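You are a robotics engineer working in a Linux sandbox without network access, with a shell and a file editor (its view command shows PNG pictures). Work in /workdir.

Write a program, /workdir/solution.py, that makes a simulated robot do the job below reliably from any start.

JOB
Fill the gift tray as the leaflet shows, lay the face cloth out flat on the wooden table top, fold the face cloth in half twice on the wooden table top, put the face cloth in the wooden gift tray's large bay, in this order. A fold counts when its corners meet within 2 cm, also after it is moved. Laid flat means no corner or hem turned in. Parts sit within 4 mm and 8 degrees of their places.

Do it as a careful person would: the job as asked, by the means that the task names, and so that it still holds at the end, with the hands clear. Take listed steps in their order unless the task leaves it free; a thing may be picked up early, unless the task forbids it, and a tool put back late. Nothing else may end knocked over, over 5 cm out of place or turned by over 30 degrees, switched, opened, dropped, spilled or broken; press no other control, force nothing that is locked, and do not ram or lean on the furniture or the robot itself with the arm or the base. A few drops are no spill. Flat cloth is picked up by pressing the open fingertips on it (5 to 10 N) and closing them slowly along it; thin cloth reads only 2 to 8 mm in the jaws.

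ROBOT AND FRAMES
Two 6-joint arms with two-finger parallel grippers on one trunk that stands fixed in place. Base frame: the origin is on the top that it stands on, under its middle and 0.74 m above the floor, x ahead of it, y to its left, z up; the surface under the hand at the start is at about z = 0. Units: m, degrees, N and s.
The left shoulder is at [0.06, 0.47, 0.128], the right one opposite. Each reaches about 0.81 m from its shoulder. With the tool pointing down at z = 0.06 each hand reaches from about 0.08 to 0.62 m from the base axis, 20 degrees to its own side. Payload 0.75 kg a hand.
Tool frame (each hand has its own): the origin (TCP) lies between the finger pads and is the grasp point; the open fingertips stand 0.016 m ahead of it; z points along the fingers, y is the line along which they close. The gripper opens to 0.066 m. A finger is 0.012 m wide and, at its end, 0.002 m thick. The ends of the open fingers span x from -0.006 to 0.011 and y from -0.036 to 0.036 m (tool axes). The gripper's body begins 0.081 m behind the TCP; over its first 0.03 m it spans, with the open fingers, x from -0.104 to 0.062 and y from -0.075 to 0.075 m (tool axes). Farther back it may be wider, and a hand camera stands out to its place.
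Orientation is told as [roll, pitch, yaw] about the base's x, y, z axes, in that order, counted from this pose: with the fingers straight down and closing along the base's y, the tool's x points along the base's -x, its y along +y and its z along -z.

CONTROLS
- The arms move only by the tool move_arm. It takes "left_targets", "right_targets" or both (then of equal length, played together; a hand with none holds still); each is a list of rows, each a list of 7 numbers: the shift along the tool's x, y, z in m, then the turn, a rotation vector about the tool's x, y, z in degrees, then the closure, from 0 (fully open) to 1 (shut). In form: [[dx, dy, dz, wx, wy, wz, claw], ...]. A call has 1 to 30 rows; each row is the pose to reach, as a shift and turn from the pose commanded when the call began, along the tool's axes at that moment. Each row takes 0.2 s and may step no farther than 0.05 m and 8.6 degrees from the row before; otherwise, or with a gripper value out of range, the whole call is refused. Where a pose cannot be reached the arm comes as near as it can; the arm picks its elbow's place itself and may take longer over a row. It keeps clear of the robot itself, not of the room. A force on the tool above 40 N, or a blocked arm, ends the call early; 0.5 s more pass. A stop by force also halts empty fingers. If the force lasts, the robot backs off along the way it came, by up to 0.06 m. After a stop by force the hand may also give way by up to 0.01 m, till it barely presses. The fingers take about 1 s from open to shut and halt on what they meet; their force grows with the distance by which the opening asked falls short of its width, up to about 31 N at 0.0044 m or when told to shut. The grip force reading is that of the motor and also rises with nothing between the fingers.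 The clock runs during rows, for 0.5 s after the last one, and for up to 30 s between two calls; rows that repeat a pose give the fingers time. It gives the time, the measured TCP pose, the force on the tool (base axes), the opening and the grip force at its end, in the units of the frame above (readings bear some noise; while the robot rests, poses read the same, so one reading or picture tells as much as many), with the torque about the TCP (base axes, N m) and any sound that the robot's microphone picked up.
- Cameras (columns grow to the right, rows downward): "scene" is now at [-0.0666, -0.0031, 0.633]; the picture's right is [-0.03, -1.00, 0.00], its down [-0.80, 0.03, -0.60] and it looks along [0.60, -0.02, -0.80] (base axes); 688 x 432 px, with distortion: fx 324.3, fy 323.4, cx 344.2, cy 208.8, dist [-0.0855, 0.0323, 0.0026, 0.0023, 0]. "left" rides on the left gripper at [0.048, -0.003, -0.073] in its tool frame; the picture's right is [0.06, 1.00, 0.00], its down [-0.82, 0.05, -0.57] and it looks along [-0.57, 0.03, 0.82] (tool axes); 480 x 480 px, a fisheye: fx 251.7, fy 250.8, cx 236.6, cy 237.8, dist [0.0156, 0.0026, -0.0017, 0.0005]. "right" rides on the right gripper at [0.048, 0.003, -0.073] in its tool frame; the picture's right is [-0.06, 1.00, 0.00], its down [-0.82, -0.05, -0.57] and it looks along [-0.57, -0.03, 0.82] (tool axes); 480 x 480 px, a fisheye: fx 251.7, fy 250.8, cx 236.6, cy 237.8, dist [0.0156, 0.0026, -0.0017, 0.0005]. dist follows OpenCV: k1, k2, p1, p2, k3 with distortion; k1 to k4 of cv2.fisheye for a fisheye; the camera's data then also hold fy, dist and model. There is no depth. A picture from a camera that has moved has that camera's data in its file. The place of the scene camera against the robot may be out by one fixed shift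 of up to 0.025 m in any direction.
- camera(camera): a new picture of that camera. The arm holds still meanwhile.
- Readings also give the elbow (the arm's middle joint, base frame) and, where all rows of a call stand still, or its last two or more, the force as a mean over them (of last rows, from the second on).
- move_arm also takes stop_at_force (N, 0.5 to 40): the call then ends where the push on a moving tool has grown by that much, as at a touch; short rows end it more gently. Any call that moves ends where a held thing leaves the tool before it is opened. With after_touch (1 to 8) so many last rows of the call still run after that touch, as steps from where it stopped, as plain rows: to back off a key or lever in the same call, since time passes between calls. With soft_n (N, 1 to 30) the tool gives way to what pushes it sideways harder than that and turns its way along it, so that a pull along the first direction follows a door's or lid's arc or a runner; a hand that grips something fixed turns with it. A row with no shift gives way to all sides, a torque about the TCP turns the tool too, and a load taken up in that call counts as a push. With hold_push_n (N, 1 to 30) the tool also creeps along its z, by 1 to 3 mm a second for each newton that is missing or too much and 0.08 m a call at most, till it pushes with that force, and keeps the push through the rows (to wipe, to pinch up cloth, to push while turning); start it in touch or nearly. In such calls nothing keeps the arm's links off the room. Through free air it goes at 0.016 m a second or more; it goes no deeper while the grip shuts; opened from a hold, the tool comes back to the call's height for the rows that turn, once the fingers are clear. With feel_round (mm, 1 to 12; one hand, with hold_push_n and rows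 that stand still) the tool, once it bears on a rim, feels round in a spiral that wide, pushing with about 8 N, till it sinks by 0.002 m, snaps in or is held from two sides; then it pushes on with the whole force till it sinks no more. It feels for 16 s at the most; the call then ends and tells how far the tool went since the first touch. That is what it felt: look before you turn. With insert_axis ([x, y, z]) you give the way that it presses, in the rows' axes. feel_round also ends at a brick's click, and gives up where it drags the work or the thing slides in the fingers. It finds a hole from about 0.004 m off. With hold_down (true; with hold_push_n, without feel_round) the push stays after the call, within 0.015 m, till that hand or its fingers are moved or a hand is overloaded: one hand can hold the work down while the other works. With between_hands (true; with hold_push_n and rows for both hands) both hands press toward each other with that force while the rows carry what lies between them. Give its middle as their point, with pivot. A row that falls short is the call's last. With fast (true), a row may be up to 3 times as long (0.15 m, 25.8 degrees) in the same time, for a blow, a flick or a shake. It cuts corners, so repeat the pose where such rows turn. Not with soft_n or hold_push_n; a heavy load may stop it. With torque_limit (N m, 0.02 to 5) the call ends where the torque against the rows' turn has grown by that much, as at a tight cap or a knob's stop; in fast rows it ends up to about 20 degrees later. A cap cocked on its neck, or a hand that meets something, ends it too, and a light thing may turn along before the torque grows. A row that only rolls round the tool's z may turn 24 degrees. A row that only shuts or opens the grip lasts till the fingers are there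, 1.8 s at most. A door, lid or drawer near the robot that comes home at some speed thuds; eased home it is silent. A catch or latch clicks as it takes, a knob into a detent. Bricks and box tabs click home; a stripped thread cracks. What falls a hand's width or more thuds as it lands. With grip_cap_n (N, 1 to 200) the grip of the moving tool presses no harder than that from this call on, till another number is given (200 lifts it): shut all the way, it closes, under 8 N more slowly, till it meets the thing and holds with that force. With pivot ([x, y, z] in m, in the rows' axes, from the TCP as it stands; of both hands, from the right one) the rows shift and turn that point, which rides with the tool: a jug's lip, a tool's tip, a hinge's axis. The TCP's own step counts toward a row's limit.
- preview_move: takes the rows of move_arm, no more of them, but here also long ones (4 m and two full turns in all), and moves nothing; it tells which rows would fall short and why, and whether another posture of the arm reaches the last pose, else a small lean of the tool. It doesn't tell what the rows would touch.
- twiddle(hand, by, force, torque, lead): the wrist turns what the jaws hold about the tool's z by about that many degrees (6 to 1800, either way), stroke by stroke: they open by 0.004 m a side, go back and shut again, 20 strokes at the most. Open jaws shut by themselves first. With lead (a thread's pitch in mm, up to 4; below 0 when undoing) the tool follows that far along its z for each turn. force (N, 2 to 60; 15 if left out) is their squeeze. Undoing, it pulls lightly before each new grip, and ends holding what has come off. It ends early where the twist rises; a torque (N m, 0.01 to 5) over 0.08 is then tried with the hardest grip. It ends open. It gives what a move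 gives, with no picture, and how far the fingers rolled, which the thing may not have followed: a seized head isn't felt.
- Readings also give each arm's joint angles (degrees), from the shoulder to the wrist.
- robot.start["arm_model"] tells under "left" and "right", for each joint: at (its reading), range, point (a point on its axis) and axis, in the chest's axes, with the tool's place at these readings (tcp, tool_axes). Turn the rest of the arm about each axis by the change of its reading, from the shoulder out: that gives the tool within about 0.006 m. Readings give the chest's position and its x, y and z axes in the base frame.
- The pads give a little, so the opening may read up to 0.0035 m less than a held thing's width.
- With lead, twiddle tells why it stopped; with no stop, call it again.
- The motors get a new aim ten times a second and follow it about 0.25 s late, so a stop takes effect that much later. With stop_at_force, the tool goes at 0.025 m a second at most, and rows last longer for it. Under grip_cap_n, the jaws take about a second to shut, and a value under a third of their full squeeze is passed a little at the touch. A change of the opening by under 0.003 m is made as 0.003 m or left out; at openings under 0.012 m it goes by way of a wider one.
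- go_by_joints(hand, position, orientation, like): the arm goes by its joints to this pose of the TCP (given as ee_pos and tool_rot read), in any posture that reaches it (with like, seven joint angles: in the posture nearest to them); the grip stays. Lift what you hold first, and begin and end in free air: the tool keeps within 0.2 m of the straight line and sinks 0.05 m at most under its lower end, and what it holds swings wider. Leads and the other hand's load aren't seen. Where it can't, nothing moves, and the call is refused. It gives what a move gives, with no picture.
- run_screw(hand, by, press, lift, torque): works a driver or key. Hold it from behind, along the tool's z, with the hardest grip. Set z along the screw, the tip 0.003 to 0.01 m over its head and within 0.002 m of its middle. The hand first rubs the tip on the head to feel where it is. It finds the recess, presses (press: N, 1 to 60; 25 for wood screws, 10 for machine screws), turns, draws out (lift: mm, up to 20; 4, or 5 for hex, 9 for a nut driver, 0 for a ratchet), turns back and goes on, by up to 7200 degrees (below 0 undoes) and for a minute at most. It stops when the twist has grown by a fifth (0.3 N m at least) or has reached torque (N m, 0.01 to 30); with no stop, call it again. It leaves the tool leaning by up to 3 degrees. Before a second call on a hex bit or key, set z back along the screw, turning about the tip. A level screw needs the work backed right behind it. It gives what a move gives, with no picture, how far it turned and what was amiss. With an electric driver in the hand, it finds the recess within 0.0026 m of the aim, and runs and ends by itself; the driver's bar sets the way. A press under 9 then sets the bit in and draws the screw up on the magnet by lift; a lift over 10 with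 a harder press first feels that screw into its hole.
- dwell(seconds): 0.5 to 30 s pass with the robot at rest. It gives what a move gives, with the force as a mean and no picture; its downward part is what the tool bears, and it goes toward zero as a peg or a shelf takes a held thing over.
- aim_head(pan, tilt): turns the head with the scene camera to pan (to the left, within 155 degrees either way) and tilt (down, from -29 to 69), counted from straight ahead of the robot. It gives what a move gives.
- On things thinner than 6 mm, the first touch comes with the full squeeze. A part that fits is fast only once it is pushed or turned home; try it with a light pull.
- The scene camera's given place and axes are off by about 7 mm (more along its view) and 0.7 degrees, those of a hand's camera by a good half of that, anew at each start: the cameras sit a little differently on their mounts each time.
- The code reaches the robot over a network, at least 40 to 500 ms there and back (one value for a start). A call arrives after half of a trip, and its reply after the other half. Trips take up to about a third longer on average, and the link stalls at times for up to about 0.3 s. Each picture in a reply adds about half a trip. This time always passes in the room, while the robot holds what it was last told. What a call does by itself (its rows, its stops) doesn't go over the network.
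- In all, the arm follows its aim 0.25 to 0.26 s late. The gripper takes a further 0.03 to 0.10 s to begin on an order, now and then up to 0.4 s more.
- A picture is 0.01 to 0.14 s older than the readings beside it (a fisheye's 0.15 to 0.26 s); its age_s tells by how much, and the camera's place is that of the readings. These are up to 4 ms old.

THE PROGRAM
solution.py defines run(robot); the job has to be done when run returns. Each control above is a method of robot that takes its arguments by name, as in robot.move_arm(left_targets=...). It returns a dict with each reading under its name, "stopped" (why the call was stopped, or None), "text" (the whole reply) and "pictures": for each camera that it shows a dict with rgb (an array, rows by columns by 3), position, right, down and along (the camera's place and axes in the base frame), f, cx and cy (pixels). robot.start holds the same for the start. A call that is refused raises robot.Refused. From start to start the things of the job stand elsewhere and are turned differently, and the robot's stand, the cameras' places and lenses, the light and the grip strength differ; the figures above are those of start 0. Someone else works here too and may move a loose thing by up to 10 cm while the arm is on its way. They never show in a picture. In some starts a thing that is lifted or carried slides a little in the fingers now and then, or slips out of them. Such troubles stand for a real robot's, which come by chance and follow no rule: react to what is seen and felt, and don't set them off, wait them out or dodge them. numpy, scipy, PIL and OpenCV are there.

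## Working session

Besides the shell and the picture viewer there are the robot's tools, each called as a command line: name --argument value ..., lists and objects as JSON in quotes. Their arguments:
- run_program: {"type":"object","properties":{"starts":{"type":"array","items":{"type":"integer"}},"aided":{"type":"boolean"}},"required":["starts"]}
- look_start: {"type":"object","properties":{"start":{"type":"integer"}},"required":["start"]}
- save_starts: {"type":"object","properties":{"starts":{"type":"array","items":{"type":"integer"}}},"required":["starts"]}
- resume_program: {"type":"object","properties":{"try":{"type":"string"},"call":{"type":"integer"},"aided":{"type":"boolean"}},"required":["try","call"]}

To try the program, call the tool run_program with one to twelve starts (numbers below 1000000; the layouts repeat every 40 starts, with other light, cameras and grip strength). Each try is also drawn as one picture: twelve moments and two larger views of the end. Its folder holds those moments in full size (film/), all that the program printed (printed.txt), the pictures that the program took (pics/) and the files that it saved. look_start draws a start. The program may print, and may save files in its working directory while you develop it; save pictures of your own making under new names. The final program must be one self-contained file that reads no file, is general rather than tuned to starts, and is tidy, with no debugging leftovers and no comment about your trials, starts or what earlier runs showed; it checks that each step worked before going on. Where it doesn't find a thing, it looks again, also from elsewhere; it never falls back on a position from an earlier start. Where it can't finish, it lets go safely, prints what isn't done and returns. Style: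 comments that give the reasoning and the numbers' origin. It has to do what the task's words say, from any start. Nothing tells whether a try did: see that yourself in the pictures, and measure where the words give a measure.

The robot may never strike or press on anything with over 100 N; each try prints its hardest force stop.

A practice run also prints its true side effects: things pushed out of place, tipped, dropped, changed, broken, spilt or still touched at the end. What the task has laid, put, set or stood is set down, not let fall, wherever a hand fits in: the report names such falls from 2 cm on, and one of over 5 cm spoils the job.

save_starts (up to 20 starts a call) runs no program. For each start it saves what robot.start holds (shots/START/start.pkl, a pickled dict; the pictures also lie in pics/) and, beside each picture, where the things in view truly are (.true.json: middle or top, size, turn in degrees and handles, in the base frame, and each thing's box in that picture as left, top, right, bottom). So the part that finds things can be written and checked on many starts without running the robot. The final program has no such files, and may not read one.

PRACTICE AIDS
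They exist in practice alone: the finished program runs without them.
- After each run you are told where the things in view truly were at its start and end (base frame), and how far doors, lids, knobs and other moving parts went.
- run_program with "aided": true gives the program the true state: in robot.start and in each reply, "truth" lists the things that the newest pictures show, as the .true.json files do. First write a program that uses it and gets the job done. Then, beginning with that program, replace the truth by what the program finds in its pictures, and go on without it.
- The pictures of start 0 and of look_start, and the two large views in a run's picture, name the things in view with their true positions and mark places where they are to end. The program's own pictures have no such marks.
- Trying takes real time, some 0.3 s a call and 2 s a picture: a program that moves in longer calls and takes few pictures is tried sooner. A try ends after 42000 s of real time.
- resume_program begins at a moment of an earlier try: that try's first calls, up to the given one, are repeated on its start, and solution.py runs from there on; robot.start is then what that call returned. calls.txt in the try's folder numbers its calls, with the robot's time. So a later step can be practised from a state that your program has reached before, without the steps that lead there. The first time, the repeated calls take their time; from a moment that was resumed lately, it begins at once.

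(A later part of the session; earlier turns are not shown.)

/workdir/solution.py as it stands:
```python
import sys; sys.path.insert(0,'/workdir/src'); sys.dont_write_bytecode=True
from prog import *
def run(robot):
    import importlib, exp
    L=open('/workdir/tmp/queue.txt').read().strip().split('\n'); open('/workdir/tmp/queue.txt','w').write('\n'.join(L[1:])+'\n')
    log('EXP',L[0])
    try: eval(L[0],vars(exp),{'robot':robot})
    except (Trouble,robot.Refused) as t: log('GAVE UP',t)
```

View /workdir/tmp/m.png

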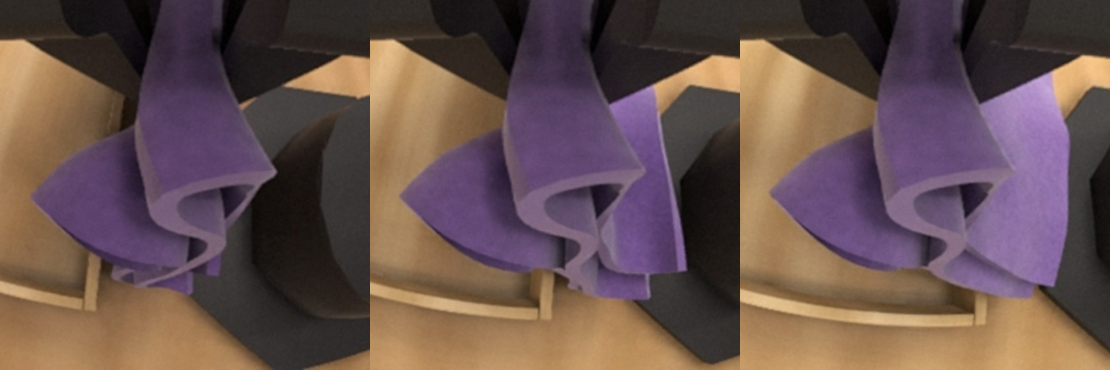

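```bash
cd /workdir && wc -l src/*.py && cat build.py && ls tmp | head -100
```

```text
   161 src/a_geom.py
   345 src/b_fit.py
    98 src/c_things.py
   277 src/d_arm.py
   108 src/dbgtools.py
   152 src/dev0.py
   122 src/e_cal.py
    20 src/exp.py
   411 src/f_parts.py
   154 src/g_outline.py
   360 src/h_cloth.py
    28 src/i_run.py
  2075 src/prog.py
  4311 total
"""python3 build.py dev [main.py] | final : joins src/[a-z]_*.py into solution.py"""
import sys,glob,re
mode=sys.argv[1]; out=[]
files=sorted(glob.glob('/workdir/src/[a-z]_*.py'))
for f in files:
    lines=[l for l in open(f).read().split('\n') if not re.match(r'from [a-z]_\w+ import \*',l)]
    if mode=='final': lines=[l for l in lines if not l.rstrip().endswith('#dbg')]
    out.append('\n'.join(lines).strip('\n'))
if mode=='dev':
    out.append(open('/workdir/src/dbgtools.py').read())
    open('/workdir/src/prog.py','w').write('\n\n\n'.join(out)+'\n')
    main=open(sys.argv[2]).read() if len(sys.argv)>2 else 'import prog\ndef run(robot):\n    prog.run(Spy(robot))\n'
    open('/workdir/solution.py','w').write("import sys; sys.path.insert(0,'/workdir/src'); sys.dont_write_bytecode=True\nfrom prog import *\n"+main)
else: open('/workdir/solution.py','w').write('\n\n\n'.join(out)+'\n')
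a.png
b.png
cal1.py
cal2.py
cal3.py
cal4.py
cal5.py
cases.py
cl.sh
col.py
cr.py
cr2.py
cr3.py
dbg.py
e1.py
ed.py
err1.pkl
err1.py
err2.py
exp_061.py
f1.py
fr.py
fs.py
full.py
h_cloth_061.py
hem.py
hem2.py
kk.py
ks.py
laid.pkl
last.sh
loc.py
locs.pkl
m.png
main_cal.py
main_cloth.py
main_drop.py
main_drop2.py
main_parts.py
main_q.py
mont.py
o0.txt
o1.txt
o2.txt
pairs.py
pp.py
ps.sh
q.sh
queue.txt
roll.py
rp
rp6.py
s0.py
sep.py
sh.py
sheet.py
sheet0.png
sheet1.png
sheet2.png
sheet3.png
sheetb.png
src_065
src_067
src_069
step2.pkl
t1.py
t2.py
t3.py
t4.py
v1.png
v2.png
w.py
zz.py
```

```bash
cd /workdir && cat src/h_cloth.py
```

```text
from g_outline import *
# ----------------------------------------------------------------------------
# The cloth: spread, folded toward the robot, folded from right to left, laid in the bay.
# ----------------------------------------------------------------------------
LOOSE, FLAT, HALVED, QUARTERED, STOWED, FINISHED = range(6)
WORK_Y = -0.06              # middle line of the spread cloth: both hands reach all that they must from there
STAGE = vec(0.26, 0.04)     # where a corner is dragged to, within reach of both hands
PINCH_PUSH, PINCH_FORCE = 7, 14     # the full squeeze would leave lasting tucks; under 12 N the jaws stall
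HEM_FORCE, HEM_OPENING = 10, 0.04
CORNER_OPENING = 0.048       # a narrower span of this stiff cloth doesn't buckle
HOVER = 0.07                # the fingertips' height for a look from the hand
# Round the second fold the outer layer's way is longer by pi times the layers' spacing, some 22 mm.
# Shifting the first fold's upper layer by half of that shares it out between the two ends.
STAGGER = 0.009
HEM_ALONG = 0.022           # a hem is gripped this far from its corners
# The stack is let go this far beyond the bay's middle, which just leaves room for the outer finger.
RELEASE = 0.037
# The way there: distance left and the fingertips' height.  The stack hangs 0.11 m and its lowest layer fans
# out ahead by 0.03 m; that has to meet the floor right behind the near wall and trail, or it would tuck under.
LANDING = ((0.167, 0.15), (0.162, 0.112), (0.08, 0.09), (0.031, 0.05), (0.008, 0.026), (0, 0.018))


def holds_cloth(arm):
    return 0.002 < arm.width < 0.025        # one pinched layer reads 4 to 6 mm, two read 8 to 13


class Folder:
    def __init__(self, body, filler):
        self.body, self.filler = body, filler
        self.left, self.right = body.arms
        self.sides = {self.left: 1, self.right: -1}
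        self.stage, self.sweeps = LOOSE, 0
        self.outline = None     # as the head saw it last

    # ---- seeing ----

    def overview(self, layers=1):
        park(self.body, *self.body.arms)
        self.outline = Outline(self.body.look(), 0, layers * LAYER)
        note_cloth('over', self.outline.view, self.outline)  #dbg
        return self.outline

    def close_up(self, arm, around, layers=1):
        """The outline as the hand itself sees it, so that its own errors drop out of its moves."""
        outline = Outline(self.body.look(arm), 0, layers * LAYER, around, 0.12)
        note_cloth(arm.side, outline.view, outline)  #dbg
        # Head and hand agree to some 15 mm; beyond that someone has moved the cloth.
        if not holds_cloth(arm): log('  agree %.1f' % (1000 * outline.distance_from(self.outline)))  #dbg
        if not holds_cloth(arm) and outline.distance_from(self.outline) > 0.022:
            raise Trouble('the face cloth is not where it was')
        return outline

    def corner_from(self, arm, xy):
        corner = self.close_up(arm, xy).corner_near(xy)
        log('corner', arm.side, mm(corner.xy), 'from guess', mm(corner.xy - xy), '%.0f %.1f' % (corner.angle, 1000 * corner.rough))  #dbg
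        return corner

    # ---- gripping ----

    def hover(self, spots, opening):
        """Brings the fingertips over their spots, {arm: (xy, tool axes)}."""
        self.body.move({arm: [(tips_at(xy, z, R), opening) for z in (0.10, HOVER)] for arm, (xy, R) in spots.items()})

    def press(self, spots, height, push):
        """Presses the fingertips on their spots, where the cloth is that high.  Gives where they came down."""
        def lower(*heights, **options):
            self.body.move({arm: [(tips_at(xy, z, R), None) for z in heights] for arm, (xy, R) in spots.items()},
                           **options)

        lower(0.05, height + 0.014)
        self.body.settle(list(spots), 0.002, 4)
        lower(height - 0.002, step=0.006, touching=True)
        self.body.grip(spots, None, 5, hold_push_n=push)
        for arm, (xy, _) in spots.items(): log('landed', arm.side, mm(tips_of(arm.pose) - at(xy, 0)), STATE['reply'][arm.side + '_force'])  #dbg
        return {arm: tips_of(arm.pose)[:2] for arm in spots}

    def pinch(self, arms, push=PINCH_PUSH, force=PINCH_FORCE):
        """Shuts the pressed fingers slowly and lifts what they have got off the table."""
        if self.body.grip(arms, 0, 5, hold_push_n=push, grip_cap_n=force):
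            self.body.grip(arms, 0, hold_push_n=push)       # the buckling cloth can pass for a slip
        for arm in arms: log('pinched', arm.side, 'w %.4f' % arm.width, mm(tips_of(arm.pose)), STATE['reply'][arm.side + '_finger_force'])  #dbg
        self.body.lift(arms, 0.012)

    def carry(self, paths, step=0.025, touching=False):
        """Moves the hands that hold the cloth through their poses, {arm: [pose, ...]}."""
        goals = {arm: [(T, None) for T in path] for arm, path in paths.items()}
        if not all(map(holds_cloth, paths)) or self.body.move(goals, step, touching=touching):
            raise Trouble('the face cloth was not held')

    def take_hem(self, ends, across, lean):
        """Both hands pinch the hem between two corners, {arm: xy}; the cloth lies toward `across` of it.

        The outer finger comes down just beside the hem.  The inner one doesn't slip on the cloth, so
        the jaws gather what lies up to its spot.  Gives the corners as the hands saw them.
        """
        def spots():
            along = unit(ends[self.left] - ends[self.right])
            inward = left_of(along) * np.sign(left_of(along) @ across)
            return {arm: (ends[arm] - side * HEM_ALONG * along + 0.014 * inward,
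                          down(heading(-side * along), lean, heading(-side * along))) for arm, side in self.sides.items()}

        self.hover(spots(), HEM_OPENING)
        ends = {arm: self.corner_from(arm, xy).xy for arm, xy in ends.items()}
        self.press(spots(), LAYER, PINCH_PUSH)
        self.pinch(list(ends), force=HEM_FORCE)
        return ends

    # ---- spreading ----

    def set_down(self, ends, opening, shift=(0, 0)):
        """Lays what is pinched on the table, {arm: xy}, and undoes the pinch in touch, which irons
        its crease out.  The hands may shift meanwhile, so that a hem's inner finger stays at rest."""
        poses = {arm: tips_at(xy, 0.003, arm.aim[:3, :3]) for arm, xy in ends.items()}
        self.carry({arm: [T] for arm, T in poses.items()}, 0.008, touching=True)
        self.body.move({arm: [(pose(at(shift, 0)) @ T, opening)] for arm, T in poses.items()}, rows=6, touching=True)
        self.body.lift(ends, 0.04)

    def drag(self, corner):
        """Draws the cloth by a corner to where both hands reach it.  The pinch goes across the
        diagonal, since that also throws small flaps open."""
        arm, yaw = self.right, heading(corner.inward)
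        self.hover({arm: (corner.inside(0.038), down(yaw))}, CORNER_OPENING)
        corner = self.corner_from(arm, corner.xy)
        start = self.press({arm: (corner.inside(0.038), down(yaw))}, LAYER, PINCH_PUSH)[arm]
        self.pinch([arm])
        self.carry({arm: [tips_at(xy, z, down(yaw)) for xy, z in ((start, 0.03), (STAGE, 0.03), (STAGE, 0.016))]})
        self.set_down({arm: STAGE}, CORNER_OPENING)

    def spread(self, first, second):
        """Lifts the cloth by the hem between two corners till it hangs, and lays it down toward the robot."""
        apart = 12      # the hands lean apart, or their bodies would touch on a slack hem
        half = SIDE / 2 - HEM_ALONG - 0.006     # a little slack, lest they pull it out of each other's grip
        self.take_hem({self.left: first.xy, self.right: second.xy}, first.inward + second.inward, apart)

        def both(*way):     # x, z and lean of the fingertips; the lean lets the arms reach high enough
            return {arm: [tips_at((x, WORK_Y + side * half), z,
                                  down(-90 * side, lean, -45 * side) if lean else down(-90 * side, apart, -90 * side))
                          for x, z, lean in way] for arm, side in self.sides.items()}

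        self.carry(both((0.27, 0.06, 0), (0.40, 0.315, 40), (0.49, 0.315, 45)))
        self.carry(both((0.48, 0.275, 45), (0.40, 0.24, 40)))
        self.carry(both((0.255, 0.07, 20), (0.185, 0.016, 0)))
        self.set_down({arm: (0.175, WORK_Y + side * half) for arm, side in self.sides.items()},
                      HEM_OPENING, (-HEM_OPENING / 2, 0))

    def free_edges(self, outline):
        """Pairs of corners that have one whole edge of the cloth between them, counter-clockwise."""
        return [(a, b) for a in outline.corners for b in outline.corners
                if 0.8 < np.linalg.norm(b.xy - a.xy) / SIDE < 1.08
                and min(a.edges[0] @ unit(b.xy - a.xy), b.edges[1] @ unit(a.xy - b.xy)) > 0.9
                and outline.deviation(a.xy, b.xy) < 0.03]

    def can_take(self, arm, corner):
        return all(arm.reaches(tips_at(corner.inside(0.035), z, down(heading(corner.inward)))) for z in (0, 0.10))

    def flatten(self):
        """One step toward a flat cloth.  True if it lies flat already."""
        outline = self.overview()
        edges = sorted(self.free_edges(outline), key=lambda e: -unit(e[1].xy - e[0].xy) @ (0, -1))
        log('flatten', len(outline.corners), len(edges), '%.4f' % outline.area, mm([np.linalg.norm(a.xy - b.xy) for a, b in edges]))  #dbg
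        lengths = [np.linalg.norm(a.xy - b.xy) for a, b in edges]
        if len(edges) == 4 and min(lengths) > 0.93 * max(lengths):     # a tucked corner shortens an edge by more
            return True
        edges = [(a, b) for a, b in edges if (b.xy - a.xy)[1] < -0.1
                 and self.can_take(self.left, a) and self.can_take(self.right, b)]
        corners = [c for c in outline.corners if self.can_take(self.right, c) and c.inward @ (STAGE - c.xy) < 0.08]
        if edges:
            self.spread(*edges[0])
        elif corners:
            self.drag(min(corners, key=lambda c: c.inward @ (STAGE - c.xy)))
        return False

    def bring(self, corners, goal, ahead, layers):
        """Slides the cloth under the pressed fingertips, till its middle is at the goal and it faces ahead."""
        middle, skew = corners.mean(0), heading(corners[0] + corners[3] - corners[1] - corners[2]) - 90
        arm = self.right if self.right.reaches(tips_at(middle, 0.10, down(0))) else self.left
        self.hover({arm: (middle, down(skew))}, FULL_OPENING)
        self.press({arm: (middle, down(skew))}, layers * LAYER, 4)
        self.body.go(arm, tips_at(goal, tips_of(arm.aim)[2], down(heading(ahead))), step=0.015, touching=True)
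        self.body.lift([arm], 0.05)

    # ---- folding ----

    def swing(self, starts, ends, stations):
        """Carries the held edge over an arc; stations are (share of the way, the fingertips' height)."""
        self.carry({arm: [tips_at(starts[arm] + u * (ends[arm] - starts[arm]), z, arm.aim[:3, :3]) for u, z in stations]
                    for arm in starts})

    def unroll(self, arms, onward, opening, stroke):
        """Opens the jaws on a finished fold.  The inner finger keeps its place, lest it drag the layers;
        then it rises a little and strokes onward, which tips the gathered hem the right way."""
        self.body.move({arm: [(pose(at(onward * (opening - arm.width) / 2, 0)) @ arm.aim, opening)] for arm in arms},
                       rows=6, touching=True)
        self.body.move({arm: [(pose(at(onward * d, z)) @ arm.aim, None) for d, z in ((0, 0.012), (stroke, 0.014), (stroke, 0.06))]
                        for arm in arms}, 0.012)

    def fold_first(self, corners):
        """Both hands bring the far edge onto the near one."""
        back = unit(corners[0] - corners[3])
        globals()['HEM_ALONG'] = (0.016, 0.031)[variant() % 2]  #dbg
        far = self.take_hem({self.left: corners[3], self.right: corners[2]}, back, 0)
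        near = {arm: xy + (SIDE - 0.016) * back for arm, xy in far.items()}     # the pinch draws the cloth along

        def ends():     # the gathered hem unrolls to some 30 mm, and the stagger skews it a little
            along = unit(near[self.left] - near[self.right])
            return {arm: near[arm] + (STAGGER - side * (HEM_ALONG + 0.002)) * along - (0.0295 - 0.0025 * side) * left_of(along)
                    for arm, side in self.sides.items()}

        starts = {arm: tips_of(arm.aim)[:2] for arm in far}
        self.swing(starts, ends(), ((0.05, 0.03), (0.25, 0.08), (0.5, 0.095), (0.7, 0.08)))
        for arm in far:
            with contextlib.suppress(Trouble):      # if the corner is hidden now, the estimate has to do
                near[arm] = self.corner_from(arm, near[arm]).xy
        self.swing(starts, ends(), ((1, 0.028), (1, 0.012)))
        self.body.settle(self.body.arms, 0.0015, 3)
        for arm in near: log('fold1 w %.4f' % arm.width, 'end err', mm(tips_of(arm.pose) - at(ends()[arm], 0.012)))  #dbg
        self.unroll(self.body.arms, back, 0.046, 0)

    def fold_second(self, corners):
        """The right hand brings the middle of the right end, both layers, onto the left end."""
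        arm, middle = self.right, 0.072
        along = unit(corners[0] - corners[1])
        ahead = -left_of(along)

        def end_seen(guess, outward):
            """The point of an end that lies `middle` ahead of the open edge."""
            outline = self.close_up(arm, guess - 0.02 * ahead, 2)
            inner = guess - 0.04 * outward - 0.04 * ahead
            inner += (middle - outline.extent(inner + 0.015 * outward, -ahead, 0.016)) * ahead
            log('  end', mm(inner + outline.extent(inner, outward, 0.015) * outward - guess))  #dbg
            return inner + outline.extent(inner, outward, 0.015) * outward

        R = down(heading(ahead))
        self.hover({arm: (corners[1] + middle * ahead + 0.022 * along, R)}, CORNER_OPENING)
        right_end = end_seen(corners[1] + middle * ahead, -along)
        left_end = right_end + corners[0] - corners[1] - 0.018 * along      # the pinch draws the cloth along
        landed = self.press({arm: (right_end + 0.022 * along, R)}, 2 * LAYER, PINCH_PUSH)[arm]
        # From the end to the inner finger, and 11 mm by which the layers creep on when they are let go.
        held = landed - right_end + (arm.width / 2 + 0.011) * along
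        held -= 2 * (held @ along) * along      # mirrored by the fold
        self.pinch([arm])
        if arm.width < 0.006:
            raise Trouble('the pinch has missed a layer')
        # Half way over, and a little toward the robot, the hand's camera has the left end in full view.
        self.swing({arm: landed}, {arm: left_end + held - 0.02 * ahead}, ((0.05, 0.03), (0.25, 0.08), (0.55, 0.09)))
        with contextlib.suppress(Trouble):
            left_end = end_seen(left_end, along)
        self.swing({arm: landed}, {arm: left_end + held}, ((0.75, 0.072), (1, 0.038), (1, 0.02)))
        self.body.settle([arm], 0.0015, 3)
        log('fold2 held', mm(held), 'end err', mm(tips_of(arm.pose) - at(left_end + held, 0.02)))  #dbg
        self.unroll([arm], along, FULL_OPENING, 0.025)

    def needs_sweep(self, outline, corners):
        return self.sweeps < 3 and outline.is_rolled(corners)       # what three sweeps don't shift is a shadow

    def sweep(self, corners, floor=0.0):
        """Strokes a rolled-back hem to the left with the shut fingers, just above the flat layers."""
        along = unit(corners[0] - corners[1])
        ahead = -left_of(along)
        way = [tips_at(corners[0] + 0.04 * ahead - short * along, floor + z, down(heading(ahead)))
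               for short, z in ((0.11, 0.09), (0.11, 0.033), (0.005, 0.033), (0.005, 0.09))]
        self.body.go(self.left, *way[:2], opening=0.004, step=0.03)
        self.body.settle([self.left], 0.002, 3)
        self.body.go(self.left, *way[2:], step=0.012, touching=True)
        self.sweeps += 1

    # ---- into the tray ----

    def bay(self):
        """The middle of the large bay, and the way across it that leads ahead."""
        tray = self.filler.tray
        return apply(tray, at(LARGE_BAY, 0))[:2], tray[:2, 1] * np.sign(tray[0, 1])

    def stow(self, corners):
        """The left hand pinches the far edge, where the layers hang together, and lays the stack in the bay."""
        arm, aside = self.left, 0.022

        def way(xy, ahead, *stations):
            """Poses by how far back of xy and how high the fingertips are.  The hand is rolled, so that
            the outer finger is on the table when the inner one is on the stack."""
            R = down(heading(ahead) - 90, 14, heading(-ahead))
            return [tips_at(xy - min(back, xy[0] - 0.17) * ahead, z, R) for back, z in stations]    # 0.17: off the shoulder

        ahead = unit(corners[2] + corners[3] - corners[0] - corners[1])
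        middle = corners.mean(0) + aside * left_of(ahead)
        self.hover({arm: (middle + 0.05 * ahead, down(heading(ahead) - 90))}, FULL_OPENING)
        start = middle + (self.close_up(arm, middle + 0.075 * ahead, 4).extent(middle, ahead, 0.04) - 0.026) * ahead
        self.press({arm: (start, way(start, ahead, (0, 0))[0][:3, :3])}, 0.009, PINCH_PUSH)
        self.pinch([arm])
        self.carry({arm: way(start, ahead, (0.01, 0.05), (0.06, 0.11), (0.10, 0.20))})
        for _ in range(2):      # the second look shows whether the tray has been moved meanwhile
            self.filler.seek_tray(self.body.look())
            bay, onward = self.bay()
            end = bay + RELEASE * onward + aside * left_of(onward)
            self.carry({arm: way(end, onward, (LANDING[0][0], 0.20))})
        rel('hang')  #dbg
        self.carry({arm: way(end, onward, *LANDING)}, 0.016, touching=True)
        log('  bay', mm(bay), 'tips', mm(tips_of(arm.pose)), 'w %.4f' % arm.width)  #dbg
        self.body.go(arm, *way(end, onward, (-0.008, 0.02)), opening=FULL_OPENING, rows=6, touching=True)
        self.body.go(arm, pose(UP * 0.06) @ arm.aim, step=0.012)

    def in_bay(self, points, margin):
        """Which of the points lie within the large bay, widened by the margin."""
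        local = apply(np.linalg.inv(levelled(self.filler.tray)), np.insert(points, 2, 0, -1))[..., :2]
        return (np.abs(local - LARGE_BAY) < vec(*BAY_SIZE) / 2 + margin).all(-1)

    def tidy(self):
        """One step toward a cloth that lies smooth and wholly inside the bay.  True if it does already."""
        arm = self.left     # it looks from a little ahead of the bay's middle, so that its fingers hide nothing
        self.filler.travel(pose(at(self.bay()[0] + (0.008, 0), 0.22), down(0)), 0.12, opening=FULL_OPENING)
        outline = Outline(self.body.look(arm), FLOOR + 3 * LAYER, FLOOR + 4 * LAYER)
        self.filler.track_tray(outline.view, arm.fingers())
        note_cloth('bay', outline.view, outline); rel('stowed'); checkpoint('stowed', self.body, self)  #dbg
        corners = outline.rectangle(SIDE / 2, SIDE / 2, 0.035)
        if corners is None:
            raise Trouble('the face cloth has come unfolded in the tray')
        if self.needs_sweep(outline, corners):
            log('NOTE sweep in bay')  #dbg
            self.sweep(corners, FLOOR)
        elif not self.in_bay(outline.points, 0.004).all():
            log('NOTE bring in bay')  #dbg
            self.bring(corners, *self.bay(), 5)
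        else:
            return True
        return False

    # ---- the whole ----

    def advance(self):
        """Looks at the cloth and takes the next step that it needs.  True once it needs none."""
        # Each step, with the cloth's size and layers before it and where its middle should be.
        steps = {FLAT: (self.fold_first, (SIDE, SIDE), 1, (0.295, WORK_Y)),
                 HALVED: (self.fold_second, (SIDE / 2, SIDE), 2, (0.23, WORK_Y)),
                 QUARTERED: (self.stow, (SIDE / 2, SIDE / 2), 4, (0.235, 0.0))}
        if self.stage not in steps:
            self.stage += self.flatten() if self.stage == LOOSE else self.tidy()
            return self.stage == FINISHED
        step, size, layers, place = steps[self.stage]
        outline = self.overview(layers)
        corners = outline.rectangle(*size, 0.025)
        rel('step%d' % (self.stage - 1)); checkpoint('step%d' % (self.stage - 1), self.body, self, corners)  #dbg
        if self.stage == QUARTERED and self.in_bay(outline.middle, 0):
            self.stage = STOWED
        elif corners is None:
            self.stage = LOOSE
        elif self.stage == QUARTERED and self.needs_sweep(outline, corners):
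            log('NOTE sweep')  #dbg
            self.sweep(corners)
        elif np.linalg.norm(corners.mean(0) - place) > 0.03 or abs(heading(corners[0] - corners[1]) - 90) > 10:
            log('NOTE bring', mm(corners.mean(0) - place))  #dbg
            self.bring(corners, place, toward(0), layers)
        else:
            step(corners)
            self.stage += 1
        return False

    def fold_and_stow(self):
        if not self.body.persist(self.advance, 24):     # without any trouble it takes seven steps
            raise Trouble('the face cloth is not ' + ('laid out flat', 'folded', 'folded twice', 'in the bay',
                                                     'lying neatly in the bay')[self.stage])
```

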